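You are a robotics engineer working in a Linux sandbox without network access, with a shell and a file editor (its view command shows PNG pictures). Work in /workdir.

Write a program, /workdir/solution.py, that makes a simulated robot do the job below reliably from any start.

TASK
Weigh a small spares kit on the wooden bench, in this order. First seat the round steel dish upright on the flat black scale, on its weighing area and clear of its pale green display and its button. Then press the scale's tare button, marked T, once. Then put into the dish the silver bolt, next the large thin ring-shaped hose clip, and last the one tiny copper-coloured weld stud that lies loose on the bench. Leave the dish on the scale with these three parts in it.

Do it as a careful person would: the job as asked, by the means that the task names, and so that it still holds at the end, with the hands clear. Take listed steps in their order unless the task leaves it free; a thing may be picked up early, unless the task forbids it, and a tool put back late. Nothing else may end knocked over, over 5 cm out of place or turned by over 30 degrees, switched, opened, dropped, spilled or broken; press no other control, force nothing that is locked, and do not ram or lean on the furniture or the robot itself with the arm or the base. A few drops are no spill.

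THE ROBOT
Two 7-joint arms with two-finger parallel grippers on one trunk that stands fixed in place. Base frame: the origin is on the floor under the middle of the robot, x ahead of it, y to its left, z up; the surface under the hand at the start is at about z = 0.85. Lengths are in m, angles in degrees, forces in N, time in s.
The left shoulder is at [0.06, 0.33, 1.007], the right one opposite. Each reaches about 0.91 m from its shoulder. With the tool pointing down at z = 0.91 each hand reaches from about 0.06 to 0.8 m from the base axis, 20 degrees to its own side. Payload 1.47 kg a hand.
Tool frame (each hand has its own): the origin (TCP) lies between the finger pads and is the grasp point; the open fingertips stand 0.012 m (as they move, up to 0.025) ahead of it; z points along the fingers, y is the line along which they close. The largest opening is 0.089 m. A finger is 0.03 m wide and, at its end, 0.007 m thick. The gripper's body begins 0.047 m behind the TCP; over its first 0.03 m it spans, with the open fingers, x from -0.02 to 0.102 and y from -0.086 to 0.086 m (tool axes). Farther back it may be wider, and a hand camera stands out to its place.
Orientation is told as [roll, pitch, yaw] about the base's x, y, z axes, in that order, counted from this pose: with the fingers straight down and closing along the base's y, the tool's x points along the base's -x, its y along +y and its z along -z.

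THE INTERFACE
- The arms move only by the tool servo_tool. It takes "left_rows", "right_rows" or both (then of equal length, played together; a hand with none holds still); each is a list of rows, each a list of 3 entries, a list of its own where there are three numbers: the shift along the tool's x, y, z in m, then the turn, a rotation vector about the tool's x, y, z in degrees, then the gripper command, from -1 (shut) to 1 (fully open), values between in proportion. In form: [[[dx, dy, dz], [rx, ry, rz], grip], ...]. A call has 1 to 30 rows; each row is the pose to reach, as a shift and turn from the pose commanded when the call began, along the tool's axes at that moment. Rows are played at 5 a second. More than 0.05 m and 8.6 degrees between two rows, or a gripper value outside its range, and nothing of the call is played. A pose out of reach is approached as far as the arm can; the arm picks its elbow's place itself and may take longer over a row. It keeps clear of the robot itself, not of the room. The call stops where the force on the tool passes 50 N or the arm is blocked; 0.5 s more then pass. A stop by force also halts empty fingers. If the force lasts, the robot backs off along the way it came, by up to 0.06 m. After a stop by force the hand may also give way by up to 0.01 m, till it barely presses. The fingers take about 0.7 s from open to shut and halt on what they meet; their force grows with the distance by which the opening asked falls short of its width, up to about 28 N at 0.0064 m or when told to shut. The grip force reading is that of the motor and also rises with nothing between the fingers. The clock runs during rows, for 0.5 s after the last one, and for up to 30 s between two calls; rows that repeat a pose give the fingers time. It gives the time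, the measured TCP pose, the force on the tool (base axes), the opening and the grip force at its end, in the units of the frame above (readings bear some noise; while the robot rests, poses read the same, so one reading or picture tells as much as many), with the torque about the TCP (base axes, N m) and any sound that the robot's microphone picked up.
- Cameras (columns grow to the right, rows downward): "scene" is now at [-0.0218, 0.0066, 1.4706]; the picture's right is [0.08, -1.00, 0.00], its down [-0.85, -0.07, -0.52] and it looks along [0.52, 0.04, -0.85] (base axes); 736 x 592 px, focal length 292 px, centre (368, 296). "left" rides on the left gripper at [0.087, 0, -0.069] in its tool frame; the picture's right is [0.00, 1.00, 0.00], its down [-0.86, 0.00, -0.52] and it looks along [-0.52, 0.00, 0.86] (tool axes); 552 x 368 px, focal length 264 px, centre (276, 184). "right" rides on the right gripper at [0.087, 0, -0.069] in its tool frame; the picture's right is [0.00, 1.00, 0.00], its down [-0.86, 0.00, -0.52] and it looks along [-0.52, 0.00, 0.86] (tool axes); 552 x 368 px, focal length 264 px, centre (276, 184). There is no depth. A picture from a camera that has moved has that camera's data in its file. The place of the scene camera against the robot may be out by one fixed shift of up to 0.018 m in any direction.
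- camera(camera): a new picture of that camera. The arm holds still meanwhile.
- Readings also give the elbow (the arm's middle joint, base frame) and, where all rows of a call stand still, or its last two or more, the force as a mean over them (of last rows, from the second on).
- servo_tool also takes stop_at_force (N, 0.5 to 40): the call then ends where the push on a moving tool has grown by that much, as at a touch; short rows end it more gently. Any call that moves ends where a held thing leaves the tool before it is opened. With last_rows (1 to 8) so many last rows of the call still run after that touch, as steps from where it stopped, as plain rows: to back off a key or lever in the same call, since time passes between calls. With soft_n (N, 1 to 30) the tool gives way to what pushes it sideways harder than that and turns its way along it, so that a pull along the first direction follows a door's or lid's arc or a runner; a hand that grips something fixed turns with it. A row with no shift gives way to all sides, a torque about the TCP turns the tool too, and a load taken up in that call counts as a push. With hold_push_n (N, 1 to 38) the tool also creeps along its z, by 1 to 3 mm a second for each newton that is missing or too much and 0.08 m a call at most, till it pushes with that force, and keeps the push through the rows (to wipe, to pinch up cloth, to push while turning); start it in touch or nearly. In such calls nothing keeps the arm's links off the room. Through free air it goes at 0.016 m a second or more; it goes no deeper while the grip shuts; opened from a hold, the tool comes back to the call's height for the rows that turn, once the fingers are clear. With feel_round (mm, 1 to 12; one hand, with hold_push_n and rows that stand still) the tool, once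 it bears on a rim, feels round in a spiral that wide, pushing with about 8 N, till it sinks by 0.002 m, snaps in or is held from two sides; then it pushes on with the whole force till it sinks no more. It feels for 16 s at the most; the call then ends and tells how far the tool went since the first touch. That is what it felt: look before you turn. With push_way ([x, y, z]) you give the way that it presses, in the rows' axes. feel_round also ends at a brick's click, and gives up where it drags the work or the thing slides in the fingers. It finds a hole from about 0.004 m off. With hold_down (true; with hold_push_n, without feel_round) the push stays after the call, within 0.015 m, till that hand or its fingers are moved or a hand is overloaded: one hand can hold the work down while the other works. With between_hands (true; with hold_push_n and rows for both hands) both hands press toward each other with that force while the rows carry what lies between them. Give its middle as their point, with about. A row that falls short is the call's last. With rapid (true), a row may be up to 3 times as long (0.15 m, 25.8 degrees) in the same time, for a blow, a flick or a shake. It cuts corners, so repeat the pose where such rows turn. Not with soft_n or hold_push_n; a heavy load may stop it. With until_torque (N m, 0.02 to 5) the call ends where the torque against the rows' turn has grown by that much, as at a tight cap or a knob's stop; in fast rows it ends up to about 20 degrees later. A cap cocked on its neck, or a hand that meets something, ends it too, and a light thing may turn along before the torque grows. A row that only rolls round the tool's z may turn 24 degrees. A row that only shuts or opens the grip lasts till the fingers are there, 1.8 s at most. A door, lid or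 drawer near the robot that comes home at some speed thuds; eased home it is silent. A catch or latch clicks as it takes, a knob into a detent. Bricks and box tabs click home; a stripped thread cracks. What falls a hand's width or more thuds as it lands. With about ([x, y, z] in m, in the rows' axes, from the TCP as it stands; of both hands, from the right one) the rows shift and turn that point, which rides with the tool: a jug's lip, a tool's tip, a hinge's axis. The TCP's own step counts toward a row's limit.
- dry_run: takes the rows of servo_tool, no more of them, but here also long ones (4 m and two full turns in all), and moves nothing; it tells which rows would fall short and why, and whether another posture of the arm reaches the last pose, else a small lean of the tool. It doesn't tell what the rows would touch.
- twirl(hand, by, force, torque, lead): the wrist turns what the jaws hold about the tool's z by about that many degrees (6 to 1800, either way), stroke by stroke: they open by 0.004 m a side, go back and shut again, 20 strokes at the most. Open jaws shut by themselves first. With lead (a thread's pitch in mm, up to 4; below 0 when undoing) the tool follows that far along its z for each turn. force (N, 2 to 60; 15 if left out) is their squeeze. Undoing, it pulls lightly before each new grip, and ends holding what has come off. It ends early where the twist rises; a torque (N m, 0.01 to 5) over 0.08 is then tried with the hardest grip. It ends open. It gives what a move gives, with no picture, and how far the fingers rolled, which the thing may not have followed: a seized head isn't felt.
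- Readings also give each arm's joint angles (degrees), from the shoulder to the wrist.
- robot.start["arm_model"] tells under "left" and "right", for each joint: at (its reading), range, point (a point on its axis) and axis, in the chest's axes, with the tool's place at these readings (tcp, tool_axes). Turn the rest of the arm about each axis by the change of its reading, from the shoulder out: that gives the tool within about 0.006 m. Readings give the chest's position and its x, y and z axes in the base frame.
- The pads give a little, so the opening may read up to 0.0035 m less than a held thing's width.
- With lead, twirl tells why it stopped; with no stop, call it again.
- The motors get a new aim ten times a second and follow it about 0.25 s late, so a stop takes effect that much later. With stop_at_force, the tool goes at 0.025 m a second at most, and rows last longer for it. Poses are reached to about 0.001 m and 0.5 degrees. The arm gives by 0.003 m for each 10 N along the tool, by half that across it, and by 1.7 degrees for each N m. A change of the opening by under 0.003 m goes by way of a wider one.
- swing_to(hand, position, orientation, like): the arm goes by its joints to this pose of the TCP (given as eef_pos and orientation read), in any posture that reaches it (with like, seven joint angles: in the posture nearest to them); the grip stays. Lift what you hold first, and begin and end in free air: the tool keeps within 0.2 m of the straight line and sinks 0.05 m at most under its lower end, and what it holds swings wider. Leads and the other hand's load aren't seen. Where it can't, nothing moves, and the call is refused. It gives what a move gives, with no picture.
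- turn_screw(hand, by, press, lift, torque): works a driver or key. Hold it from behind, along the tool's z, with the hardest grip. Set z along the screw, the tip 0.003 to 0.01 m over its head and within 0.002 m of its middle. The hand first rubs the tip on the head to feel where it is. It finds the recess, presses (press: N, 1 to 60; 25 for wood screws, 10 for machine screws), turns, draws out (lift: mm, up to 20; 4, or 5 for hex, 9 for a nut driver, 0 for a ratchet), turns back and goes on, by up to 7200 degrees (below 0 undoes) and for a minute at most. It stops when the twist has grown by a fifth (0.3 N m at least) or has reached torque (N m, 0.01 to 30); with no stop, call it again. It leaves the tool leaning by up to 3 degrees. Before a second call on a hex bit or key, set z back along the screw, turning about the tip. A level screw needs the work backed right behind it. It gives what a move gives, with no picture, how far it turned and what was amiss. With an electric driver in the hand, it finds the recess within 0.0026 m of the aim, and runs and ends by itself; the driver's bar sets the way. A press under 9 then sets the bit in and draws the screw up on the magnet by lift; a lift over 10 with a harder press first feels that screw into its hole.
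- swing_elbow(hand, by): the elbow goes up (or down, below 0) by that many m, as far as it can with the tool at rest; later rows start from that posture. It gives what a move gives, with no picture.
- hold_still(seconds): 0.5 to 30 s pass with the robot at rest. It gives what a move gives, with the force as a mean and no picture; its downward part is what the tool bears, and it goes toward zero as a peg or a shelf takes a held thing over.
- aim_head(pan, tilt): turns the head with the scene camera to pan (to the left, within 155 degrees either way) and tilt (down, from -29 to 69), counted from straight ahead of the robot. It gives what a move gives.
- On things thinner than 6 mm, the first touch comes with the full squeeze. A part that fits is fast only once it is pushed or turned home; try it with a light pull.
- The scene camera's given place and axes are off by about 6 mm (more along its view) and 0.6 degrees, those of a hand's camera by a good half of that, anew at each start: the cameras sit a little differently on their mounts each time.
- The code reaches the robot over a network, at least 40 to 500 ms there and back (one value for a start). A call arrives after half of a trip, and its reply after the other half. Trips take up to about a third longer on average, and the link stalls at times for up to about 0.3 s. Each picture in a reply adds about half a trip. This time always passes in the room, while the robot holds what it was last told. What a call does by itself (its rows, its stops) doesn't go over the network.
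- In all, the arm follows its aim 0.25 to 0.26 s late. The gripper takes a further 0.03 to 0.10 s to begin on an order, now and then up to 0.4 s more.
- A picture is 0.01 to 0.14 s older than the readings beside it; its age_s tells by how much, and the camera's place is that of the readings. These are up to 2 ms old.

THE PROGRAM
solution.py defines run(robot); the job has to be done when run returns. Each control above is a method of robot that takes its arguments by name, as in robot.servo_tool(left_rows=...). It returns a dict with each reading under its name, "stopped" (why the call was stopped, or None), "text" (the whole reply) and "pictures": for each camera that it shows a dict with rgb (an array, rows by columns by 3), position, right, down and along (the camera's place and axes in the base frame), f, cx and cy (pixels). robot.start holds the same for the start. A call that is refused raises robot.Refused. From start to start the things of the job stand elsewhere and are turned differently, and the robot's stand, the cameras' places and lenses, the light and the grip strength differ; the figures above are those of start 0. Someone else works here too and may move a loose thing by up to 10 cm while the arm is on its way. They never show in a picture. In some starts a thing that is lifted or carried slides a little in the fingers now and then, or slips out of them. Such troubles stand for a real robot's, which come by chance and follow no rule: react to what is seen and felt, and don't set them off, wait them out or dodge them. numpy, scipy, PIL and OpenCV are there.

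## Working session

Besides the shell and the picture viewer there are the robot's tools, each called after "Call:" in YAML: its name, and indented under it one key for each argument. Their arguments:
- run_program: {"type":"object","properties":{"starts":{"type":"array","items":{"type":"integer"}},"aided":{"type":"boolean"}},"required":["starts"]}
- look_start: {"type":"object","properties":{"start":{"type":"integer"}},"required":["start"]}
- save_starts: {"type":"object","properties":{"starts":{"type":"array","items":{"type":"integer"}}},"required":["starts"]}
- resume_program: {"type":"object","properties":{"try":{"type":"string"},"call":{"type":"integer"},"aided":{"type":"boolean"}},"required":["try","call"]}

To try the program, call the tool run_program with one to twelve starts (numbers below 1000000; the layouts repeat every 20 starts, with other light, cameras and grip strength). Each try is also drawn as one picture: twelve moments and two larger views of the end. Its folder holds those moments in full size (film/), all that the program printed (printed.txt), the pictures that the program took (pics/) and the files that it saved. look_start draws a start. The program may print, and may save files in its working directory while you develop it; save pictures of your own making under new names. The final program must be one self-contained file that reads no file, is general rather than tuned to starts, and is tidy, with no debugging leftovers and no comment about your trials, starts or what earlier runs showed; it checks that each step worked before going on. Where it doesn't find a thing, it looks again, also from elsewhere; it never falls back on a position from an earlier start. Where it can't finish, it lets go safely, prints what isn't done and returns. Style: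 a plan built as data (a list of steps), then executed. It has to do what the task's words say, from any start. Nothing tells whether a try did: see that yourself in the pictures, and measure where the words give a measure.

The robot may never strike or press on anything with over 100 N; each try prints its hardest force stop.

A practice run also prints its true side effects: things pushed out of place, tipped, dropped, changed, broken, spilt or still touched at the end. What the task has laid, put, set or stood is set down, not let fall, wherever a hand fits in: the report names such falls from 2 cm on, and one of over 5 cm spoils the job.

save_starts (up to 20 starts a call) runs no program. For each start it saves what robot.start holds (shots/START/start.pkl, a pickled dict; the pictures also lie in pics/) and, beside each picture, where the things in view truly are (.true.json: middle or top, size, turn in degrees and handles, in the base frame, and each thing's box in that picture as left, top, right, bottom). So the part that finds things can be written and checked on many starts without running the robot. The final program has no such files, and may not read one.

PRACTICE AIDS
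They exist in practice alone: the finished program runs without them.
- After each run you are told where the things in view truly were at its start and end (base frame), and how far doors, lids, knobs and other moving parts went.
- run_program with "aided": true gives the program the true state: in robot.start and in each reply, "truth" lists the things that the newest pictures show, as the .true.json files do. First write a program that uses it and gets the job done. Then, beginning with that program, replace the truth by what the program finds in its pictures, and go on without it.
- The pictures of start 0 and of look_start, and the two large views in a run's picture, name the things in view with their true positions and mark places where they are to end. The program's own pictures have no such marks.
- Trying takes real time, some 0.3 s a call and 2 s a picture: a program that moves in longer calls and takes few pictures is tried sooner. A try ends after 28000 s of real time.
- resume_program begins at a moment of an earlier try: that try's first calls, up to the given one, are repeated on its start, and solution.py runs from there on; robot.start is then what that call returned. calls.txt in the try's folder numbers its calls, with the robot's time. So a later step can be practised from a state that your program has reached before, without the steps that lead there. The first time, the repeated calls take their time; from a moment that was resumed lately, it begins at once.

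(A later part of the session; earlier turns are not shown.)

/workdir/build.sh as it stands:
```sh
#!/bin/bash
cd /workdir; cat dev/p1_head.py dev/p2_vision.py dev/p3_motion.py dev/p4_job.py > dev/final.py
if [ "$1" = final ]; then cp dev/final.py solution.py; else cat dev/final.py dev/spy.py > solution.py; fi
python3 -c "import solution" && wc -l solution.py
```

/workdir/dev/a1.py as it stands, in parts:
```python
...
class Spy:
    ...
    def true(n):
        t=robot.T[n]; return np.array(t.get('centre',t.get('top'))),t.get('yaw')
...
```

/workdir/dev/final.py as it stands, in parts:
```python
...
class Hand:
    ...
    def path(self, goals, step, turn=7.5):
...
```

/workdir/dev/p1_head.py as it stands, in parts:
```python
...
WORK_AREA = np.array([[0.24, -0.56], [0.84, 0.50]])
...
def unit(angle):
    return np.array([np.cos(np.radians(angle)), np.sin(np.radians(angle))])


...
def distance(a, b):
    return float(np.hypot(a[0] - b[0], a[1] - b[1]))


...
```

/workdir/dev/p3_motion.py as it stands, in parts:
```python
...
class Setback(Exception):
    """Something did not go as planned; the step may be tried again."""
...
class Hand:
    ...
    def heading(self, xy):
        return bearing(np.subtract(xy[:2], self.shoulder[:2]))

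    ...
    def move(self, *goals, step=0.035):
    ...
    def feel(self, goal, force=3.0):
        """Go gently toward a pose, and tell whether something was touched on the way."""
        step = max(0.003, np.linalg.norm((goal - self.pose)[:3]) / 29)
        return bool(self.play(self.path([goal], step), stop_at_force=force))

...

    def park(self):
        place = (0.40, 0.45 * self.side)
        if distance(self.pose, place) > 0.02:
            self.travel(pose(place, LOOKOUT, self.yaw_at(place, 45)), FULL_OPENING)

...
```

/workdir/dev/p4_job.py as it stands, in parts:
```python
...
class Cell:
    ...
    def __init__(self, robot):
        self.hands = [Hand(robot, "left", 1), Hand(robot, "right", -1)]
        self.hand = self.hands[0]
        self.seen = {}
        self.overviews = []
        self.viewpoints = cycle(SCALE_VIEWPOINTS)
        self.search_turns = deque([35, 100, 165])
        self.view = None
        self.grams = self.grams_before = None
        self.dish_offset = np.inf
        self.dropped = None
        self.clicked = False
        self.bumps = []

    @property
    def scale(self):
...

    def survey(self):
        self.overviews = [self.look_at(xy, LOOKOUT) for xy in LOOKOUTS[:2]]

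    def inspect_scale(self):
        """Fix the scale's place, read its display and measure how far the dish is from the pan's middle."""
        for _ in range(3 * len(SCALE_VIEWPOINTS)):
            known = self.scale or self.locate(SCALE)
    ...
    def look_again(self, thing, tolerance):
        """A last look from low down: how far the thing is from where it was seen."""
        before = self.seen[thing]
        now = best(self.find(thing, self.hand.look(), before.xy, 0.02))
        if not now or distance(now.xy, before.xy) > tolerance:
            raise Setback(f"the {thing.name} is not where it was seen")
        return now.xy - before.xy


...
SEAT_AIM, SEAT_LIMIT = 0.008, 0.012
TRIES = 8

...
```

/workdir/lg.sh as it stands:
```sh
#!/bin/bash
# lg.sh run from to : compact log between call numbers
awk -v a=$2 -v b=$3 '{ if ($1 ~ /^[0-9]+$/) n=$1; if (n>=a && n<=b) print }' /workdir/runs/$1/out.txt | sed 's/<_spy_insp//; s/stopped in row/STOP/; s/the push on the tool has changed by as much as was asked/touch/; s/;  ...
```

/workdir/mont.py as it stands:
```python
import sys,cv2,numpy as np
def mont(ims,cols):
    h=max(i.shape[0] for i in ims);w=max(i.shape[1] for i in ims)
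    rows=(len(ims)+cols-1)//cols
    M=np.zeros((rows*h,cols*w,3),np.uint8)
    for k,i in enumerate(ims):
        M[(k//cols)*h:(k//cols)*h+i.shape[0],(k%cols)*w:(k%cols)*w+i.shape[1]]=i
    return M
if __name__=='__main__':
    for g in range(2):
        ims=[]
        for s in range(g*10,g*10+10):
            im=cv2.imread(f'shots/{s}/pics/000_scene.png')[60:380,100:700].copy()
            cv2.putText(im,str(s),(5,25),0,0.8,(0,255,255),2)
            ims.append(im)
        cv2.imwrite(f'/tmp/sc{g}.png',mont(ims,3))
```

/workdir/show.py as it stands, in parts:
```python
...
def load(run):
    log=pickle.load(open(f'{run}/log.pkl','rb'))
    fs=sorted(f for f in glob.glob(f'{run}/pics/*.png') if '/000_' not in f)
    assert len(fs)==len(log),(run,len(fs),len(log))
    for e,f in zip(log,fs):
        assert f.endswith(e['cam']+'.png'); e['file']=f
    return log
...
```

View /tmp/h.png

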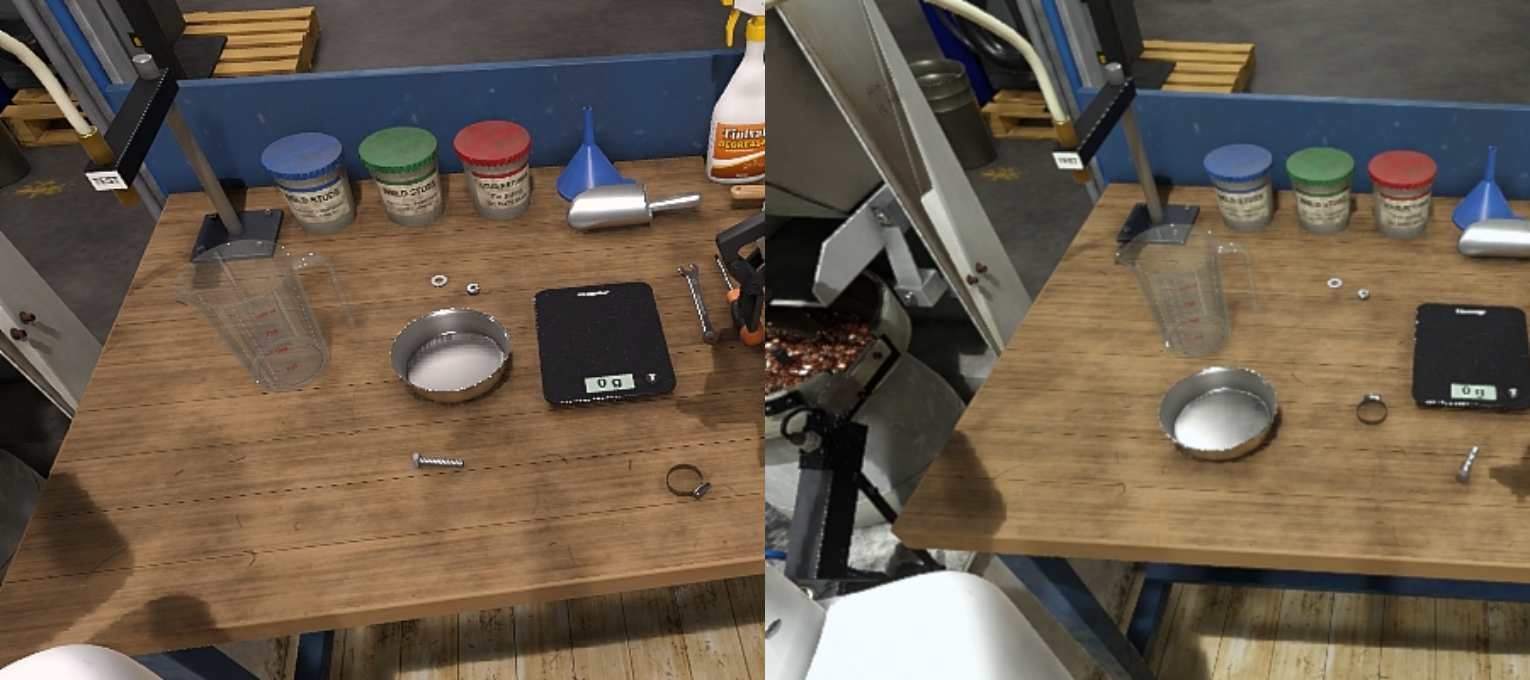

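View /workdir/runs/012_start23/film.png

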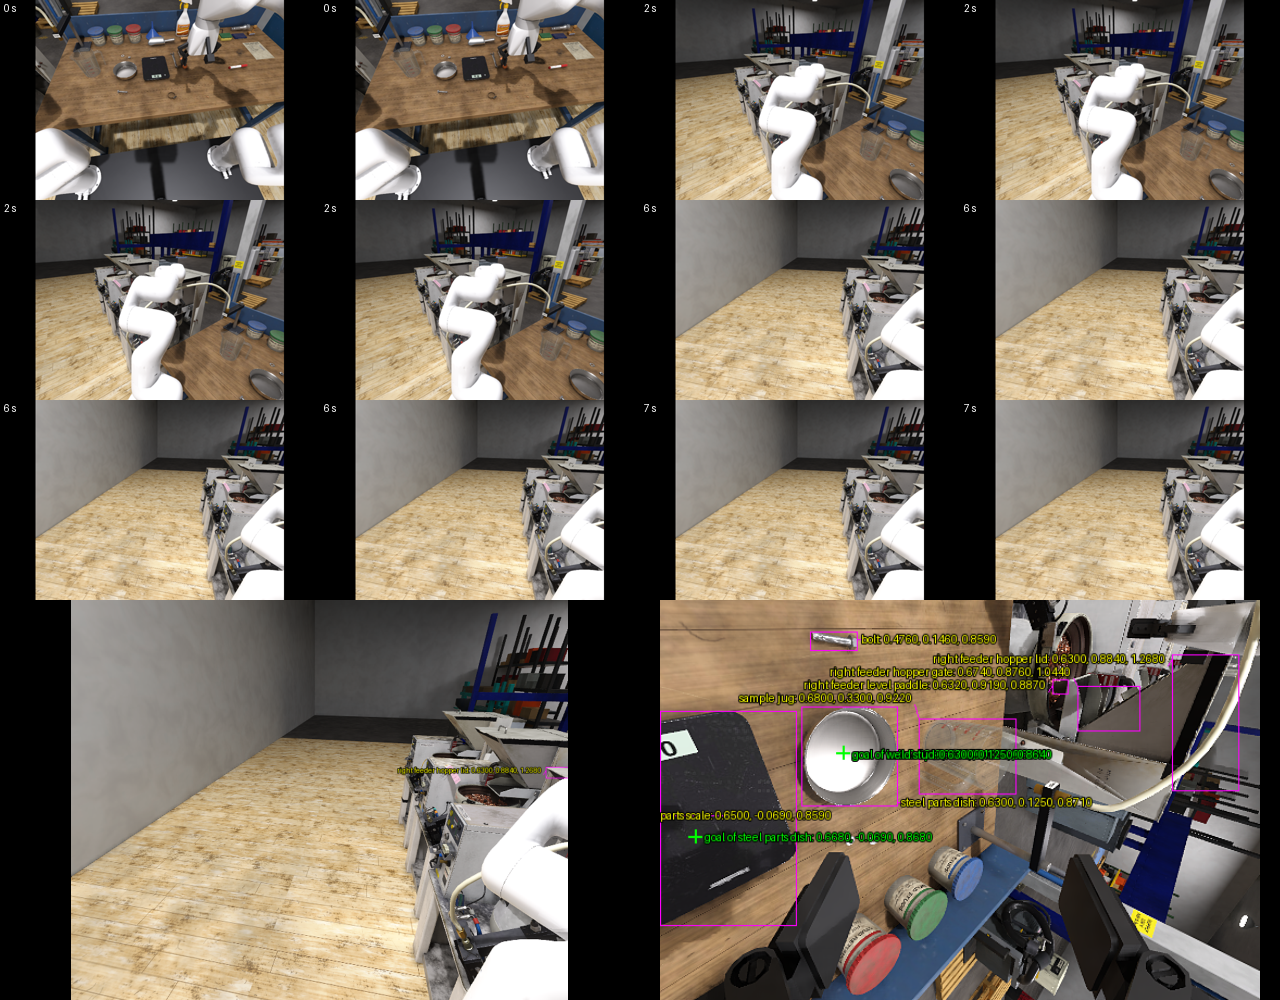

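```bash
cd /workdir; python3 - <<'E'
import cv2,numpy as np
from mont import mont
a=cv2.imread('runs/012_start23/pics/002_scene.png')[150:450,200:650]
b=cv2.imread('runs/012_start23/pics/006_scene.png')[250:550,286:736]
c=cv2.imread('runs/012_start9/pics/002_scene.png')[150:450,200:650]
d=cv2.resize(cv2.imread('runs/012_start23/pics/000_left.png'),(450,300))
ims=[cv2.resize(i,None,fx=1.7,fy=1.7) for i in (a,b,c,d)]
cv2.imwrite('/tmp/h.png',mont(ims,2))
E
./lg.sh 010_start23 0 8 330; ./lg.sh 010_start26 0 6 330
```

```text
1 2.4 right move<travel<park [0.4022, -0.4512, 1.0948] [0, 0, -65] w 0.0888 gf 0.1 F [0.1, 0.4, -0.6] [50, -40, -47, 116, -28, 93, -107]
2 3.9 left move<travel<look_at [0.4557, 0.6274, 1.1139] [-3, 1, -21] w 0.0888 gf 0.0 F [0.0, 0.5, 0.7] [-30, 8, -8, 83, 2, 93, 121] stops so far: 1, the hardest at 50 N STOP 5 (left hand): the force on the tool passed its limit at 50 N (the readings are from after the stop); the commanded pose is n
3 pic 0 left look_at<survey
4 5.4 left move<travel<look_at [0.4514, 0.6087, 1.1072] [-12, 0, -32] w 0.0888 gf 0.0 F [0.6, 2.5, -2.0] [-31, 12, -8, 77, 5, 102, 110] stops so far: 2, the hardest at 51 N STOP 4 (left hand): the force on the tool passed its limit at 51 N (the readings are from after the stop); the commanded pose is n
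5 pic 1 left look_at<survey
     find scale 0.32 []
     find scale 0.32 []
6 6.9 left move<travel<look_at:scale [0.4506, 0.6046, 1.1074] [-11, -1, -38] w 0.0888 gf 0.1 F [0.6, 1.5, 0.1] [-30, 10, -8, 80, 5, 101, 104] stops so far: 3, the hardest at 51 N STOP 3 (left hand): the force on the tool passed its limit at 50 N (the readings are from after the stop); the commanded pose is n
7 pic 2 left look_at<leads<locate:scale
     find scale 0.32 []
8 8.3 left move<travel<look_at:scale [0.4476, 0.599, 1.1073] [-13, -2, -42] w 0.0888 gf 0.5 F [0.3, -0.1, 0.6] [-31, 12, -7, 78, 6, 103, 100] stops so far: 4, the hardest at 51 N STOP 2 (left hand): the force on the tool passed its limit at 50 N (the readings are from after the stop); the commanded pose is n
1 2.4 right move<travel<park [0.4036, -0.4519, 1.0946] [0, 0, -64] w 0.089 gf 0.0 F [-0.3, -0.6, -0.1] [40, -34, -43, 116, -22, 90, -113]
2 4.1 left move<travel<look_at [0.4436, 0.6345, 1.0956] [-8, 1, -28] w 0.0889 gf 0.0 F [-1.4, -0.8, 1.4] [-26, 10, -16, 82, 5, 96, 111] stops so far: 1, the hardest at 50 N STOP 6 (left hand): the force on the tool passed its limit at 50 N (the readings are from after the stop); the commanded pose is n
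3 pic 0 left look_at<survey
4 5.3 left move<travel<look_at [0.4395, 0.6138, 1.0889] [-15, 0, -37] w 0.0889 gf 0.1 F [2.2, 3.6, 2.4] [-26, 14, -15, 79, 7, 103, 102] stops so far: 2, the hardest at 50 N STOP 3 (left hand): the force on the tool passed its limit at 50 N (the readings are from after the stop); the commanded pose is n
5 pic 1 left look_at<survey
     find scale 0.32 []
     find scale 0.32 []
6 7.5 left move<travel<look_at:scale [0.4344, 0.6014, 1.0878] [-19, -4, -50] w 0.0889 gf 0.0 F [1.4, 2.0, 1.3] [-27, 15, -14, 77, 8, 107, 89] the left wrist leant on something, up to 30 N stops so far: 3, the hardest at 55 N STOP 4 (left hand): the force on the tool passed its limit at 55 N (the readings are from after the stop)
```

View /tmp/h.png

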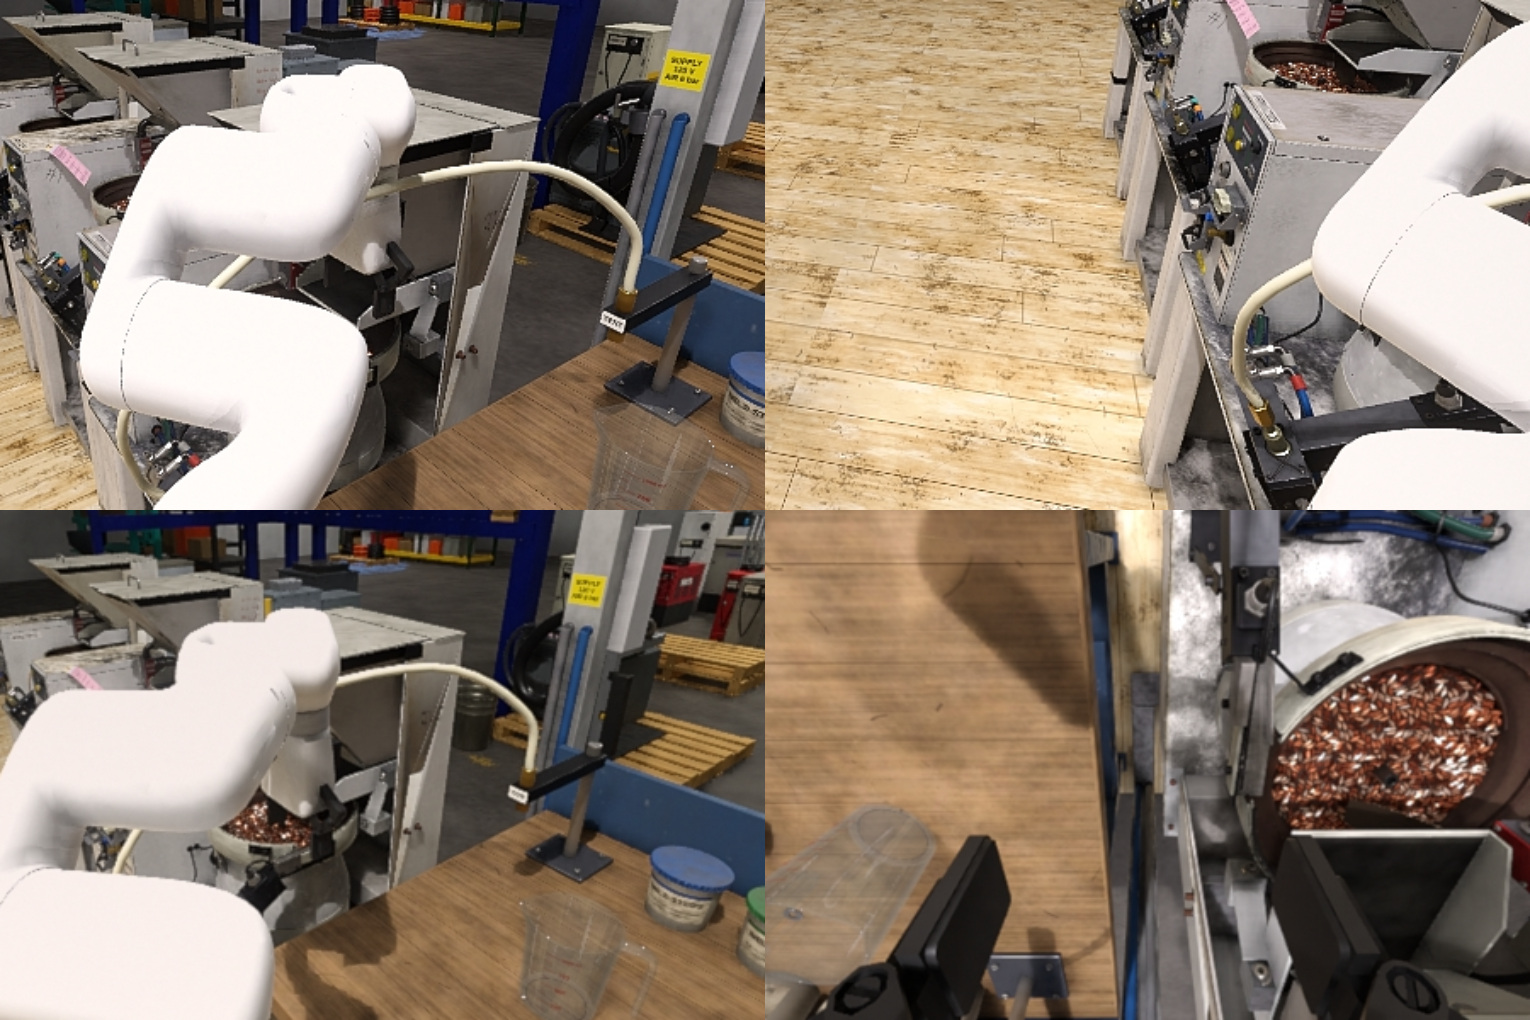

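```bash
cd /workdir; python3 - <<'E'
import json,glob,numpy as np,os
def things(n):
    T={}
    for f in glob.glob(f'shots/{n}/pics/*.true.json'):
        j=json.load(open(f))
        for t in (j if isinstance(j,list) else j.get('things',j.get('truth',[]))): T[t['name']]=t
    return T
for L in range(20):
    T={}
    for n in range(L,150,20):
        if os.path.isdir(f'shots/{n}'): T={**things(n),**T}
    out=[]
    for k in ('parts scale','steel parts dish','bolt','hose clip','weld stud'):
        c=[t for n,t in T.items() if n==k]
        if not c: out.append('   ---   '); continue
        p=np.array(c[0]['centre'][:2]); out.append(f"{k[-5:]} ({p[0]:.2f},{p[1]:+.2f}) R{np.linalg.norm(p-[0.06,-0.33]):.2f}")
    print(L,' '.join(out))
print(sorted(T))
E
```

```text
0 scale (0.53,-0.04) R0.55  dish (0.51,+0.18) R0.68 bolt (0.36,+0.23) R0.63  clip (0.36,-0.18) R0.33  stud (0.42,-0.19) R0.39
1 scale (0.58,-0.09) R0.58  dish (0.56,+0.13) R0.68 bolt (0.32,+0.09) R0.49  clip (0.43,+0.01) R0.50  stud (0.54,-0.33) R0.48
2 scale (0.70,+0.02) R0.73  dish (0.68,+0.24) R0.84 bolt (0.43,+0.32) R0.75  clip (0.41,+0.14) R0.59    ---   
3 scale (0.65,-0.07) R0.65  dish (0.63,+0.12) R0.73 bolt (0.48,+0.15) R0.63  clip (0.41,-0.14) R0.40  stud (0.37,-0.34) R0.31
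4 scale (0.60,-0.09) R0.59  dish (0.58,+0.13) R0.69 bolt (0.45,+0.18) R0.64  clip (0.35,+0.00) R0.44  stud (0.46,-0.06) R0.49
5 scale (0.58,-0.14) R0.56  dish (0.52,+0.05) R0.60 bolt (0.41,-0.13) R0.40  clip (0.39,-0.23) R0.35  stud (0.45,-0.22) R0.41
6 scale (0.70,-0.09) R0.68  dish (0.54,+0.24) R0.74 bolt (0.49,-0.09) R0.50  clip (0.58,+0.04) R0.64  stud (0.58,-0.34) R0.52
7 scale (0.70,-0.05) R0.70  dish (0.63,+0.14) R0.74 bolt (0.38,+0.26) R0.67  clip (0.64,-0.19) R0.60  stud (0.49,-0.06) R0.51
8 scale (0.61,-0.09) R0.60  dish (0.59,+0.13) R0.70 bolt (0.46,+0.19) R0.66  clip (0.39,+0.12) R0.55  stud (0.46,+0.05) R0.56
9 scale (0.60,-0.04) R0.62  dish (0.62,+0.15) R0.74 bolt (0.37,+0.10) R0.53  clip (0.48,-0.21) R0.43  stud (0.46,+0.08) R0.57
10 scale (0.53,-0.09) R0.53  dish (0.57,+0.09) R0.66 bolt (0.43,+0.23) R0.67  clip (0.33,-0.17) R0.31  stud (0.38,+0.03) R0.48
11 scale (0.60,-0.00) R0.63  dish (0.56,+0.19) R0.72 bolt (0.31,+0.33) R0.70  clip (0.34,-0.04) R0.40  stud (0.44,-0.14) R0.43
12 scale (0.65,+0.02) R0.68  dish (0.64,+0.20) R0.78 bolt (0.33,+0.18) R0.58  clip (0.39,-0.04) R0.44  stud (0.39,+0.12) R0.56
13 scale (0.49,-0.14) R0.47  dish (0.50,+0.06) R0.59 bolt (0.31,+0.03) R0.44  clip (0.31,-0.19) R0.29  stud (0.30,-0.44) R0.26
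14 scale (0.52,-0.04) R0.55  dish (0.50,+0.18) R0.67 bolt (0.35,+0.20) R0.60  clip (0.34,+0.09) R0.51  stud (0.38,-0.05) R0.43
15 scale (0.65,-0.14) R0.62  dish (0.63,+0.06) R0.69 bolt (0.33,+0.17) R0.57  clip (0.35,-0.15) R0.34  stud (0.39,-0.36) R0.33
16 scale (0.62,-0.09) R0.61  dish (0.60,+0.13) R0.71 bolt (0.43,+0.07) R0.55  clip (0.37,+0.04) R0.48  stud (0.32,-0.34) R0.26
17 scale (0.58,-0.04) R0.60  dish (0.50,+0.16) R0.66 bolt (0.34,+0.16) R0.57  clip (0.38,-0.20) R0.35  stud (0.35,-0.12) R0.36
18 scale (0.58,-0.09) R0.58  dish (0.37,+0.17) R0.59 bolt (0.39,+0.03) R0.48  clip (0.43,-0.08) R0.45  stud (0.45,-0.16) R0.42
19 scale (0.58,-0.04) R0.60  dish (0.61,+0.15) R0.73 bolt (0.41,+0.14) R0.58  clip (0.36,-0.13) R0.36  stud (0.35,-0.18) R0.33
['bolt', 'cross screwdriver', 'hose clip', 'parts dish', 'parts scale', 'parts scale pan', 'parts scale tare button', 'sample jug', 'spanner', 'steel parts dish', 'weld stud']
```

```bash
cd /workdir; python3 - <<'E'
import re
p='dev/p3_motion.py'; s=open(p).read()
s=s.replace('''    def park(self):
''','''    def come_in(self):
        """Ease a hand that starts out past the bench toward its shoulder. Tells whether the way was free."""
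        start = self.pose
        if WORK_AREA[0, 1] < start[1] < WORK_AREA[1, 1]:
            return True
        if self.feel(start - np.r_[0.12 * unit(self.heading(start)), 0, 0, 0, 0]):
            self.move(start, step=0.01)
            return False
        return True

    def park(self):
''')
open(p,'w').write(s)
p='dev/p4_job.py'; s=open(p).read()
s=s.replace('''    def survey(self):
        self.overviews =''','''    def survey(self):
        """Take the first overviews. A hand that is hemmed in stays where it is, and the other does the job."""
        self.hands = [hand for hand in self.hands if hand.come_in()]
        if not self.hands:
            raise Setback("both hands are hemmed in")
        self.overviews =''')
s=s.replace('''        self.bumps = []
''','''        self.bumps = []
        self.blind_spots = []
''')
s=s.replace('''        if not now or distance(now.xy, before.xy) > tolerance:
            raise Setback(f"the {thing.name} is not where it was seen")
        return now.xy - before.xy
''','''        if now and distance(now.xy, before.xy) <= tolerance:
            return now.xy - before.xy
        # A thing that was missed from down here, and then seen from above at the same place, is there.
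        if any(distance(before.xy, xy) < 0.005 for xy in self.blind_spots):
            return np.zeros(2)
        self.blind_spots.append(before.xy)
        raise Setback(f"the {thing.name} is not where it was seen")
''')
s=s.replace('TRIES = 8','TRIES = 12')
open(p,'w').write(s)
E
./build.sh
```

```text
1006 solution.py
```

```bash
cd /workdir; python3 - <<'E'
p='dev/p4_job.py'; s=open(p).read()
s=s.replace('''        # A thing that was missed from down here, and then seen from above at the same place, is there.
        if any(distance(before.xy, xy) < 0.005 for xy in self.blind_spots):
''','''        # A thing that was missed from down here, and then clearly seen from above at the same place, is there.
        if before.score >= thing.shape.sure_score and any(distance(before.xy, xy) < 0.005 for xy in self.blind_spots):
''')
open(p,'w').write(s)
E
./build.sh
```

```text
1006 solution.py
```

Call:
run_program:
  starts: [23,26,63,123,27,45,65,93,146,69,67,76]
  aided: true

```text
start 23: the program ran to its end; ended at 174 s after 233 calls; force stops 0; side effects: none; picture: runs/015_start23/film.png
truly, at the start (base frame, m): steel parts dish middle [0.63, 0.125, 0.871], turned 15.0 degrees; parts scale pan top [0.668, -0.069, 0.868], turned -90.0 degrees; parts scale tare button middle [0.564, -0.124, 0.869], slid to -0.0 (shut 0.0, open 0.002); bolt middle [0.476, 0.146, 0.859], turned -101.0 degrees; parts dish top [0.63, 0.125, 0.864], turned 15.0 degrees; hose clip middle [0.408, -0.139, 0.856], turned -53.0 degrees; weld stud middle [0.374, -0.344, 0.853], turned 67.0 degrees; right feeder hopper gate middle [0.674, 0.876, 1.044], slid to -0.0 (shut 0.0, open 0.04); parts scale middle [0.65, -0.069, 0.859], turned -90.0 degrees; cross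 screwdriver middle [0.72, -0.269, 0.865], turned 2.0 degrees; right feeder level paddle middle [0.632, 0.919, 0.887], turned to -0.0 degrees (shut 0.0, open 14.0); spanner middle [0.72, -0.219, 0.854], turned 0.0 degrees; sample jug middle [0.68, 0.33, 0.922], turned -70.0 degrees
truly, at the end (base frame, m): steel parts dish middle [0.673, -0.068, 0.889], turned 10.0 degrees; parts scale pan top [0.668, -0.069, 0.868], turned -90.0 degrees; parts scale tare button middle [0.564, -0.124, 0.869], slid to -0.0 (shut 0.0, open 0.002); bolt middle [0.476, 0.146, 0.859], turned -101.0 degrees; parts dish top [0.673, -0.068, 0.882], turned 10.0 degrees; hose clip middle [0.408, -0.139, 0.856], turned -53.0 degrees; weld stud middle [0.374, -0.344, 0.853], turned 67.0 degrees; right feeder hopper gate middle [0.674, 0.876, 1.044], slid to -0.0 (shut 0.0, open 0.04); marker pen middle [0.585, -0.64, 0.859], turned -87.0 degrees; right feeder level paddle middle [0.632, 0.919, 0.887], turned to -0.0 degrees (shut 0.0, open 14.0); cross screwdriver middle [0.72, -0.269, 0.865], turned 2.0 degrees; sample jug middle [0.68, 0.33, 0.922], turned -70.0 degrees
truly, parts that move: parts scale tare button slides from 0 (shut) to 2 (open) mm: -0 at the start, -0 to -0 on the way, -0 at the end; right feeder hopper gate slides from 0 (shut) to 40 (open) mm: -0 at the start, -0 to -0 on the way, -0 at the end; right feeder level paddle turns from 0 (shut) to 14 (open) degrees: -0 at the start, -0 to -0 on the way, -0 at the end
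the bolt into the dish:no hand reaches it | the bolt into the dish:no hand reaches it | the bolt into the dish:no hand reaches it | the bolt into the dish:no hand reaches it | the bolt into the dish:no hand reaches it | the bolt into the dish:no hand reaches it | the bolt into the dish:no hand reaches it | the bolt into the dish:no hand reaches it | the bolt into the dish:no hand reaches it | the bolt into the dish:no hand reaches it | the bolt into the dish:no hand reaches it | the bolt into the dish:no hand reaches it | id not do it. Not done:put the bolt into the dish; put the hose clip into ['press the tare button; the scale reads 0 g'] 36

start 26: the program ran to its end; ended at 219 s after 106 calls; force stops 0; side effects: none; picture: runs/015_start26/film.png
truly, at the start (base frame, m): steel parts dish middle [0.539, 0.24, 0.871], turned -11.0 degrees; parts scale pan top [0.718, -0.092, 0.868], turned -90.0 degrees; parts scale tare button middle [0.614, -0.147, 0.869], slid to -0.0 (shut 0.0, open 0.002); bolt middle [0.494, -0.085, 0.859], turned -21.0 degrees; parts dish top [0.539, 0.24, 0.864], turned -11.0 degrees; hose clip middle [0.584, 0.045, 0.856], turned 85.0 degrees; right feeder hopper gate middle [0.724, 0.876, 1.044], slid to -0.0 (shut 0.0, open 0.04); right feeder level paddle middle [0.682, 0.92, 0.887], turned to -0.0 degrees (shut 0.0, open 14.0)
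truly, at the end (base frame, m): steel parts dish middle [0.719, -0.095, 0.889], turned -12.0 degrees; parts scale pan top [0.718, -0.092, 0.868], turned -90.0 degrees; parts scale tare button middle [0.614, -0.147, 0.869], slid to -0.0 (shut 0.0, open 0.002); bolt middle [0.69, -0.096, 0.891], turned -92.0 degrees; parts dish top [0.719, -0.095, 0.882], turned -12.0 degrees; hose clip middle [0.738, -0.093, 0.888], turned 64.0 degrees; right feeder hopper gate middle [0.724, 0.876, 1.044], slid to -0.0 (shut 0.0, open 0.04); marker pen middle [0.635, -0.64, 0.859], turned -87.0 degrees; right feeder level paddle middle [0.682, 0.92, 0.887], turned to -0.0 degrees (shut 0.0, open 14.0)
truly, parts that move: parts scale tare button slides from 0 (shut) to 2 (open) mm: -0 at the start, -0 to -0 on the way, -0 at the end; right feeder hopper gate slides from 0 (shut) to 40 (open) mm: -0 at the start, -0 to -0 on the way, -0 at the end; right feeder level paddle turns from 0 (shut) to 14 (open) degrees: -0 at the start, -0 to -0 on the way, -0 at the end
ose clip into the dish:it slipped out of the fingers ['leave the dish on the scale; the scale reads 62 g'] 22

start 63: the program ran to its end; ended at 352 s after 142 calls; force stops 0; side effects: none; picture: runs/015_start63/film.png
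truly, at the start (base frame, m): steel parts dish middle [0.63, 0.125, 0.871], turned 15.0 degrees; parts scale pan top [0.668, -0.069, 0.868], turned -90.0 degrees; parts scale tare button middle [0.564, -0.124, 0.869], slid to -0.0 (shut 0.0, open 0.002); bolt middle [0.476, 0.146, 0.859], turned -101.0 degrees; parts dish top [0.63, 0.125, 0.864], turned 15.0 degrees; hose clip middle [0.408, -0.139, 0.856], turned -53.0 degrees; weld stud middle [0.374, -0.344, 0.853], turned 67.0 degrees; right feeder hopper gate middle [0.674, 0.876, 1.044], slid to -0.0 (shut 0.0, open 0.04); right feeder hopper lid middle [0.63, 0.884, 1.268], turned to -0.0 degrees (shut 0.0, open 110.0); right feeder level paddle middle [0.632, 0.919, 0.887], turned to -0.0 degrees (shut 0.0, open 14.0); sample jug middle [0.68, 0.33, 0.922], turned -70.0 degrees; parts scale middle [0.65, -0.069, 0.859], turned -90.0 degrees
truly, at the end (base frame, m): steel parts dish middle [0.666, -0.066, 0.889], turned 23.0 degrees; parts scale pan top [0.668, -0.069, 0.868], turned -90.0 degrees; bolt middle [0.637, -0.065, 0.89], turned -87.0 degrees; parts dish top [0.666, -0.066, 0.882], turned 23.0 degrees; hose clip middle [0.685, -0.057, 0.888], turned 50.0 degrees; right feeder hopper gate middle [0.674, 0.876, 1.044], slid to -0.0 (shut 0.0, open 0.04); right feeder hopper lid middle [0.63, 0.884, 1.268], turned to -0.0 degrees (shut 0.0, open 110.0); marker pen middle [0.585, -0.64, 0.859], turned -87.0 degrees; right feeder level paddle middle [0.632, 0.919, 0.887], turned to -0.0 degrees (shut 0.0, open 14.0); sample jug middle [0.68, 0.33, 0.922], turned -70.0 degrees; cross screwdriver middle [0.72, -0.269, 0.865], turned 2.0 degrees
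truly, parts that move: parts scale tare button slides from 0 (shut) to 2 (open) mm: -0 at the start, -0 to -0 on the way, -0 at the end; right feeder hopper gate slides from 0 (shut) to 40 (open) mm: -0 at the start, -0 to -0 on the way, -0 at the end; right feeder hopper lid turns from 0 (shut) to 110 (open) degrees: -0 at the start, -0 to -0 on the way, -0 at the end; right feeder level paddle turns from 0 (shut) to 14 (open) degrees: -0 at the start, -0 to -0 on the way, -0 at the end
the bolt into the dish:it slipped out of the fingers | eld stud into the dish:the fingers did not close on the weld stud ['leave the dish on the scale; the scale reads 62 g'] 31

start 123: the program ran to its end; ended at 266 s after 233 calls; force stops 0; side effects: none; picture: runs/015_start123/film.png
truly, at the start (base frame, m): steel parts dish middle [0.63, 0.125, 0.871], turned 15.0 degrees; parts scale pan top [0.668, -0.069, 0.868], turned -90.0 degrees; parts scale tare button middle [0.564, -0.124, 0.869], slid to -0.0 (shut 0.0, open 0.002); bolt middle [0.476, 0.146, 0.859], turned -101.0 degrees; parts dish top [0.63, 0.125, 0.864], turned 15.0 degrees; hose clip middle [0.408, -0.139, 0.856], turned -53.0 degrees; weld stud middle [0.374, -0.344, 0.853], turned 67.0 degrees; right feeder hopper lid middle [0.63, 0.884, 1.268], turned to -0.0 degrees (shut 0.0, open 110.0); right feeder hopper gate middle [0.674, 0.876, 1.044], slid to -0.0 (shut 0.0, open 0.04); parts scale middle [0.65, -0.069, 0.859], turned -90.0 degrees; cross screwdriver middle [0.72, -0.269, 0.865], turned 2.0 degrees; spanner middle [0.72, -0.219, 0.854], turned 0.0 degrees; right feeder level paddle middle [0.632, 0.919, 0.887], turned to -0.0 degrees (shut 0.0, open 14.0);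 sample jug middle [0.68, 0.33, 0.922], turned -70.0 degrees
truly, at the end (base frame, m): steel parts dish middle [0.666, -0.072, 0.889], turned 16.0 degrees; parts scale pan top [0.668, -0.069, 0.868], turned -90.0 degrees; parts scale tare button middle [0.564, -0.124, 0.869], slid to -0.0 (shut 0.0, open 0.002); bolt middle [0.476, 0.146, 0.859], turned -101.0 degrees; parts dish top [0.666, -0.072, 0.882], turned 16.0 degrees; hose clip middle [0.408, -0.139, 0.856], turned -53.0 degrees; weld stud middle [0.374, -0.344, 0.853], turned 67.0 degrees; right feeder hopper lid middle [0.63, 0.884, 1.268], turned to -0.0 degrees (shut 0.0, open 110.0); right feeder hopper gate middle [0.674, 0.876, 1.044], slid to -0.0 (shut 0.0, open 0.04); marker pen middle [0.585, -0.64, 0.859], turned -87.0 degrees; right feeder level paddle middle [0.632, 0.919, 0.887], turned to -0.0 degrees (shut 0.0, open 14.0); cross screwdriver middle [0.72, -0.269, 0.865], turned 2.0 degrees; sample jug middle [0.68, 0.33, 0.922], turned -70.0 degrees
truly, parts that move: parts scale tare button slides from 0 (shut) to 2 (open) mm: -0 at the start, -0 to -0 on the way, -0 at the end; right feeder hopper lid turns from 0 (shut) to 110 (open) degrees: -0 at the start, -0 to -0 on the way, -0 at the end; right feeder hopper gate slides from 0 (shut) to 40 (open) mm: -0 at the start, -0 to -0 on the way, -0 at the end; right feeder level paddle turns from 0 (shut) to 14 (open) degrees: -0 at the start, -0 to -0 on the way, -0 at the end
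the bolt into the dish:no hand reaches it | the bolt into the dish:no hand reaches it | the bolt into the dish:no hand reaches it | the bolt into the dish:no hand reaches it | the bolt into the dish:no hand reaches it | the bolt into the dish:no hand reaches it | the bolt into the dish:no hand reaches it | the bolt into the dish:no hand reaches it | the bolt into the dish:no hand reaches it | the bolt into the dish:no hand reaches it | the bolt into the dish:no hand reaches it | the bolt into the dish:no hand reaches it | id not do it. Not done:put the bolt into the dish; put the hose clip into ['press the tare button; the scale reads 0 g'] 36

start 27: the program ran to its end; ended at 279 s after 123 calls; force stops 0; side effects: none; picture: runs/015_start27/film.png
truly, at the start (base frame, m): steel parts dish middle [0.63, 0.145, 0.871], turned -100.0 degrees; parts scale pan top [0.718, -0.048, 0.868], turned -90.0 degrees; parts scale tare button middle [0.614, -0.103, 0.869], slid to -0.0 (shut 0.0, open 0.002); bolt middle [0.376, 0.262, 0.859], turned 146.0 degrees; parts dish top [0.63, 0.145, 0.864], turned -100.0 degrees; hose clip middle [0.64, -0.193, 0.856], turned -93.0 degrees; parts scale middle [0.7, -0.048, 0.859], turned -90.0 degrees
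truly, at the end (base frame, m): steel parts dish middle [0.719, -0.046, 0.889], turned -94.0 degrees; parts scale pan top [0.718, -0.048, 0.868], turned -90.0 degrees; bolt middle [0.692, -0.043, 0.891], turned 89.0 degrees; parts dish top [0.719, -0.046, 0.882], turned -94.0 degrees; hose clip middle [0.734, -0.039, 0.888], turned 66.0 degrees; marker pen middle [0.635, -0.59, 0.859], turned -87.0 degrees; sample jug middle [0.73, 0.352, 0.922], turned -70.0 degrees
truly, parts that move: parts scale tare button slides from 0 (shut) to 2 (open) mm: -0 at the start, -0 to -0 on the way, -0 at the end; degreaser spray trigger turns from 0 (shut) to 20 (open) degrees: -0 at the start, -0 to -0 on the way, -0 at the end
 the dish on the scale:the dish is not where it was seen | the bolt into the dish:the bolt is not where it was seen ['leave the dish on the scale; the scale reads 62 g'] 28

start 45: the program ran to its end; ended at 205 s after 91 calls; force stops 0; side effects: none; picture: runs/015_start45/film.png
truly, at the start (base frame, m): steel parts dish middle [0.521, 0.051, 0.871], turned -102.0 degrees; parts scale pan top [0.601, -0.14, 0.868], turned -90.0 degrees; parts scale tare button middle [0.497, -0.195, 0.869], slid to -0.0 (shut 0.0, open 0.002); bolt middle [0.411, -0.133, 0.859], turned -4.0 degrees; parts dish top [0.521, 0.051, 0.864], turned -102.0 degrees; hose clip middle [0.393, -0.228, 0.856], turned -75.0 degrees; weld stud middle [0.45, -0.217, 0.853], turned -147.0 degrees; cross screwdriver middle [0.653, -0.34, 0.865], turned 2.0 degrees; spanner middle [0.653, -0.29, 0.854], turned 0.0 degrees; marker pen middle [0.635, -0.64, 0.859], turned -87.0 degrees; parts scale middle [0.583, -0.14, 0.859], turned -90.0 degrees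; spare feed rail middle [0.783, -0.52, 0.861], turned -90.0 degrees; sample jug middle [0.613, 0.26, 0.922], turned -70.0 degrees
truly, at the end (base frame, m): steel parts dish middle [0.598, -0.141, 0.889], turned -99.0 degrees; parts scale pan top [0.601, -0.14, 0.868], turned -90.0 degrees; parts scale tare button middle [0.497, -0.195, 0.869], slid to -0.0 (shut 0.0, open 0.002); bolt middle [0.567, -0.142, 0.891], turned -92.0 degrees; parts dish top [0.598, -0.141, 0.882], turned -99.0 degrees; hose clip middle [0.612, -0.13, 0.888], turned 64.0 degrees; weld stud middle [0.599, -0.169, 0.885], turned -60.0 degrees; sample jug middle [0.613, 0.26, 0.922], turned -70.0 degrees; cross screwdriver middle [0.653, -0.34, 0.865], turned 2.0 degrees; marker pen middle [0.635, -0.64, 0.859], turned -87.0 degrees; spanner middle [0.653, -0.29, 0.854], turned 0.0 degrees; parts scale middle [0.583, -0.14, 0.859], turned -90.0 degrees
truly, parts that move: parts scale tare button slides from 0 (shut) to 2 (open) mm: -0 at the start, -0 to -0 on the way, -0 at the end
 ['leave the dish on the scale; the scale reads 62 g'] 17

start 65: the program ran to its end; ended at 204 s after 91 calls; force stops 0; side effects: none; picture: runs/015_start65/film.png
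truly, at the start (base frame, m): steel parts dish middle [0.521, 0.051, 0.871], turned -102.0 degrees; parts scale pan top [0.601, -0.14, 0.868], turned -90.0 degrees; parts scale tare button middle [0.497, -0.195, 0.869], slid to -0.0 (shut 0.0, open 0.002); bolt middle [0.411, -0.133, 0.859], turned -4.0 degrees; parts dish top [0.521, 0.051, 0.864], turned -102.0 degrees; hose clip middle [0.393, -0.228, 0.856], turned -75.0 degrees; weld stud middle [0.45, -0.217, 0.853], turned -147.0 degrees; cross screwdriver middle [0.653, -0.34, 0.865], turned 2.0 degrees; spanner middle [0.653, -0.29, 0.854], turned 0.0 degrees; sample jug middle [0.613, 0.26, 0.922], turned -70.0 degrees; parts scale middle [0.583, -0.14, 0.859], turned -90.0 degrees; nut middle [0.723, 0.03, 0.854], turned -80.0 degrees; marker pen middle [0.635, -0.64, 0.859], turned -87.0 degrees; washer middle [0.753, 0.08, 0.851], turned -90.0 degrees
truly, at the end (base frame, m): steel parts dish middle [0.603, -0.138, 0.889], turned -102.0 degrees; parts scale pan top [0.601, -0.14, 0.868], turned -90.0 degrees; parts scale tare button middle [0.497, -0.195, 0.869], slid to -0.0 (shut 0.0, open 0.002); bolt middle [0.573, -0.133, 0.891], turned -92.0 degrees; parts dish top [0.603, -0.138, 0.882], turned -102.0 degrees; hose clip middle [0.621, -0.131, 0.888], turned 53.0 degrees; sample jug middle [0.613, 0.26, 0.922], turned -70.0 degrees; cross screwdriver middle [0.653, -0.34, 0.865], turned 2.0 degrees; marker pen middle [0.635, -0.64, 0.859], turned -87.0 degrees; spanner middle [0.653, -0.29, 0.854], turned 0.0 degrees; parts scale middle [0.583, -0.14, 0.859], turned -90.0 degrees
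truly, parts that move: parts scale tare button slides from 0 (shut) to 2 (open) mm: -0 at the start, -0 to -0 on the way, -0 at the end
 ['leave the dish on the scale; the scale reads 62 g'] 17

start 93: the program ran to its end; ended at 219 s after 89 calls; force stops 0; side effects: none; picture: runs/015_start93/film.png
truly, at the start (base frame, m): steel parts dish middle [0.504, 0.063, 0.871], turned -178.0 degrees; parts scale pan top [0.512, -0.14, 0.868], turned -90.0 degrees; parts scale tare button middle [0.408, -0.195, 0.869], slid to -0.0 (shut 0.0, open 0.002); bolt middle [0.306, 0.03, 0.859], turned -138.0 degrees; parts dish top [0.504, 0.063, 0.864], turned -178.0 degrees; hose clip middle [0.306, -0.186, 0.856], turned -173.0 degrees; weld stud middle [0.298, -0.437, 0.853], turned 98.0 degrees; cross screwdriver middle [0.564, -0.34, 0.865], turned 2.0 degrees; spanner middle [0.564, -0.29, 0.854], turned 0.0 degrees; sample jug middle [0.524, 0.26, 0.922], turned -70.0 degrees; parts scale middle [0.494, -0.14, 0.859], turned -90.0 degrees; marker pen middle [0.535, -0.64, 0.859], turned -87.0 degrees
truly, at the end (base frame, m): steel parts dish middle [0.512, -0.137, 0.889], turned -177.0 degrees; parts scale pan top [0.512, -0.14, 0.868], turned -90.0 degrees; parts scale tare button middle [0.408, -0.195, 0.869], slid to -0.0 (shut 0.0, open 0.002); bolt middle [0.487, -0.133, 0.891], turned -92.0 degrees; parts dish top [0.512, -0.137, 0.882], turned -177.0 degrees; hose clip middle [0.531, -0.124, 0.888], turned 98.0 degrees; sample jug middle [0.524, 0.26, 0.922], turned -70.0 degrees; cross screwdriver middle [0.564, -0.34, 0.865], turned 2.0 degrees; marker pen middle [0.535, -0.64, 0.859], turned -87.0 degrees; spanner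 middle [0.564, -0.29, 0.854], turned 0.0 degrees; spare feed rail middle [0.694, -0.52, 0.861], turned -90.0 degrees; parts scale middle [0.494, -0.14, 0.859], turned -90.0 degrees
truly, parts that move: parts scale tare button slides from 0 (shut) to 2 (open) mm: -0 at the start, -0 to -0 on the way, -0 at the end
 ['leave the dish on the scale; the scale reads 62 g'] 17

start 146: the program ran to its end; ended at 50 s after 32 calls; force stops 0; side effects: none; picture: runs/015_start146/film.png
truly, at the start (base frame, m): steel parts dish middle [0.539, 0.24, 0.871], turned -11.0 degrees; parts scale pan top [0.718, -0.092, 0.868], turned -90.0 degrees; parts scale tare button middle [0.614, -0.147, 0.869], slid to -0.0 (shut 0.0, open 0.002); bolt middle [0.494, -0.085, 0.859], turned -21.0 degrees; parts dish top [0.539, 0.24, 0.864], turned -11.0 degrees; hose clip middle [0.584, 0.045, 0.856], turned 85.0 degrees
truly, at the end (base frame, m): steel parts dish middle [0.539, 0.24, 0.871], turned -11.0 degrees; parts scale pan top [0.718, -0.092, 0.868], turned -90.0 degrees; parts scale tare button middle [0.614, -0.147, 0.869], slid to -0.0 (shut 0.0, open 0.002); bolt middle [0.494, -0.085, 0.859], turned -21.0 degrees; parts dish top [0.539, 0.24, 0.864], turned -11.0 degrees; hose clip middle [0.584, 0.045, 0.856], turned 85.0 degrees; weld stud middle [0.579, -0.336, 0.853], turned 15.0 degrees; marker pen middle [0.635, -0.64, 0.859], turned -87.0 degrees; sample jug middle [0.73, 0.308, 0.922], turned -70.0 degrees
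truly, parts that move: parts scale tare button slides from 0 (shut) to 2 (open) mm: -0 at the start, -0 to -0 on the way, -0 at the end
nnot be read. Not done:seat the dish on the scale; press the tare button; [] 13

start 69: the program ran to its end; ended at 268 s after 110 calls; force stops 0; side effects: none; picture: runs/015_start69/film.png
truly, at the start (base frame, m): steel parts dish middle [0.621, 0.15, 0.871], turned 4.0 degrees; parts scale pan top [0.623, -0.04, 0.868], turned -90.0 degrees; parts scale tare button middle [0.519, -0.095, 0.869], slid to -0.0 (shut 0.0, open 0.002); bolt middle [0.368, 0.103, 0.859], turned 39.0 degrees; parts dish top [0.621, 0.15, 0.864], turned 4.0 degrees; hose clip middle [0.477, -0.213, 0.856], turned -166.0 degrees; weld stud middle [0.455, 0.081, 0.853], turned 178.0 degrees; parts scale middle [0.605, -0.04, 0.859], turned -90.0 degrees; cross screwdriver middle [0.675, -0.24, 0.865], turned 2.0 degrees; spanner middle [0.675, -0.19, 0.854], turned 0.0 degrees; sample jug middle [0.635, 0.36, 0.922], turned -70.0 degrees; marker pen middle [0.585, -0.54, 0.859], turned -87.0 degrees
truly, at the end (base frame, m): steel parts dish middle [0.62, -0.04, 0.889], turned 1.0 degrees; parts scale pan top [0.623, -0.04, 0.868], turned -90.0 degrees; parts scale tare button middle [0.519, -0.095, 0.869], slid to -0.0 (shut 0.0, open 0.002); bolt middle [0.587, -0.037, 0.891], turned 89.0 degrees; parts dish top [0.62, -0.04, 0.882], turned 1.0 degrees; hose clip middle [0.62, -0.042, 0.888], turned -129.0 degrees; weld stud middle [0.616, -0.074, 0.885], turned 137.0 degrees; sample jug middle [0.635, 0.36, 0.922], turned -70.0 degrees; marker pen middle [0.585, -0.54, 0.859], turned -87.0 degrees; cross screwdriver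 middle [0.675, -0.24, 0.865], turned 2.0 degrees
truly, parts that move: parts scale tare button slides from 0 (shut) to 2 (open) mm: -0 at the start, -0 to -0 on the way, -0 at the end
ose clip into the dish:it slipped out of the fingers | ose clip into the dish:it slipped out of the fingers ['leave the dish on the scale; the scale reads 62 g'] 24

start 67: the program ran to its end; ended at 343 s after 129 calls; force stops 0; side effects: none; picture: runs/015_start67/film.png
truly, at the start (base frame, m): steel parts dish middle [0.63, 0.145, 0.871], turned -100.0 degrees; parts scale pan top [0.718, -0.048, 0.868], turned -90.0 degrees; parts scale tare button middle [0.614, -0.103, 0.869], slid to -0.0 (shut 0.0, open 0.002); bolt middle [0.376, 0.262, 0.859], turned 146.0 degrees; parts dish top [0.63, 0.145, 0.864], turned -100.0 degrees; hose clip middle [0.64, -0.193, 0.856], turned -93.0 degrees; parts scale middle [0.7, -0.048, 0.859], turned -90.0 degrees
truly, at the end (base frame, m): steel parts dish middle [0.717, -0.045, 0.889], turned -100.0 degrees; parts scale pan top [0.718, -0.048, 0.868], turned -90.0 degrees; parts scale tare button middle [0.614, -0.103, 0.869], slid to -0.0 (shut 0.0, open 0.002); bolt middle [0.685, -0.039, 0.891], turned 89.0 degrees; parts dish top [0.717, -0.045, 0.882], turned -100.0 degrees; hose clip middle [0.735, -0.035, 0.888], turned 67.0 degrees; marker pen middle [0.635, -0.59, 0.859], turned -87.0 degrees; sample jug middle [0.73, 0.352, 0.922], turned -70.0 degrees
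truly, parts that move: parts scale tare button slides from 0 (shut) to 2 (open) mm: -0 at the start, -0 to -0 on the way, -0 at the end
the bolt into the dish:the bolt is not where it was seen | ose clip into the dish:the hose clip is not where it was seen ['leave the dish on the scale; the scale reads 62 g'] 28

start 76: the program ran to its end; ended at 344 s after 140 calls; force stops 0; side effects: none; picture: runs/015_start76/film.png
truly, at the start (base frame, m): steel parts dish middle [0.6, 0.13, 0.871], turned -90.0 degrees; parts scale pan top [0.638, -0.09, 0.868], turned -90.0 degrees; parts scale tare button middle [0.534, -0.145, 0.869], slid to -0.0 (shut 0.0, open 0.002); bolt middle [0.432, 0.071, 0.859], turned -91.0 degrees; parts dish top [0.6, 0.13, 0.864], turned -90.0 degrees; hose clip middle [0.367, 0.04, 0.856], turned -53.0 degrees; weld stud middle [0.323, -0.341, 0.853], turned -101.0 degrees; parts scale middle [0.62, -0.09, 0.859], turned -90.0 degrees; cross screwdriver middle [0.69, -0.29, 0.865], turned 2.0 degrees; spanner middle [0.69, -0.24, 0.854], turned 0.0 degrees; sample jug middle [0.65, 0.31, 0.922], turned -70.0 degrees
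truly, at the end (base frame, m): steel parts dish middle [0.64, -0.084, 0.889], turned -91.0 degrees; parts scale pan top [0.638, -0.09, 0.868], turned -90.0 degrees; parts scale tare button middle [0.534, -0.145, 0.869], slid to -0.0 (shut 0.0, open 0.002); bolt middle [0.613, -0.083, 0.891], turned -91.0 degrees; parts dish top [0.64, -0.084, 0.882], turned -91.0 degrees; hose clip middle [0.664, -0.073, 0.888], turned 60.0 degrees; sample jug middle [0.65, 0.31, 0.922], turned -70.0 degrees; marker pen middle [0.585, -0.59, 0.859], turned -87.0 degrees; cross screwdriver middle [0.69, -0.29, 0.865], turned 2.0 degrees; spanner middle [0.69, -0.24, 0.854], turned 0.0 degrees
truly, parts that move: parts scale tare button slides from 0 (shut) to 2 (open) mm: -0 at the start, -0 to -0 on the way, -0 at the end
the bolt into the dish:it slipped out of the fingers | eld stud into the dish:the weld stud is nowhere to be seen ['leave the dish on the scale; the scale reads 62 g'] 33
```

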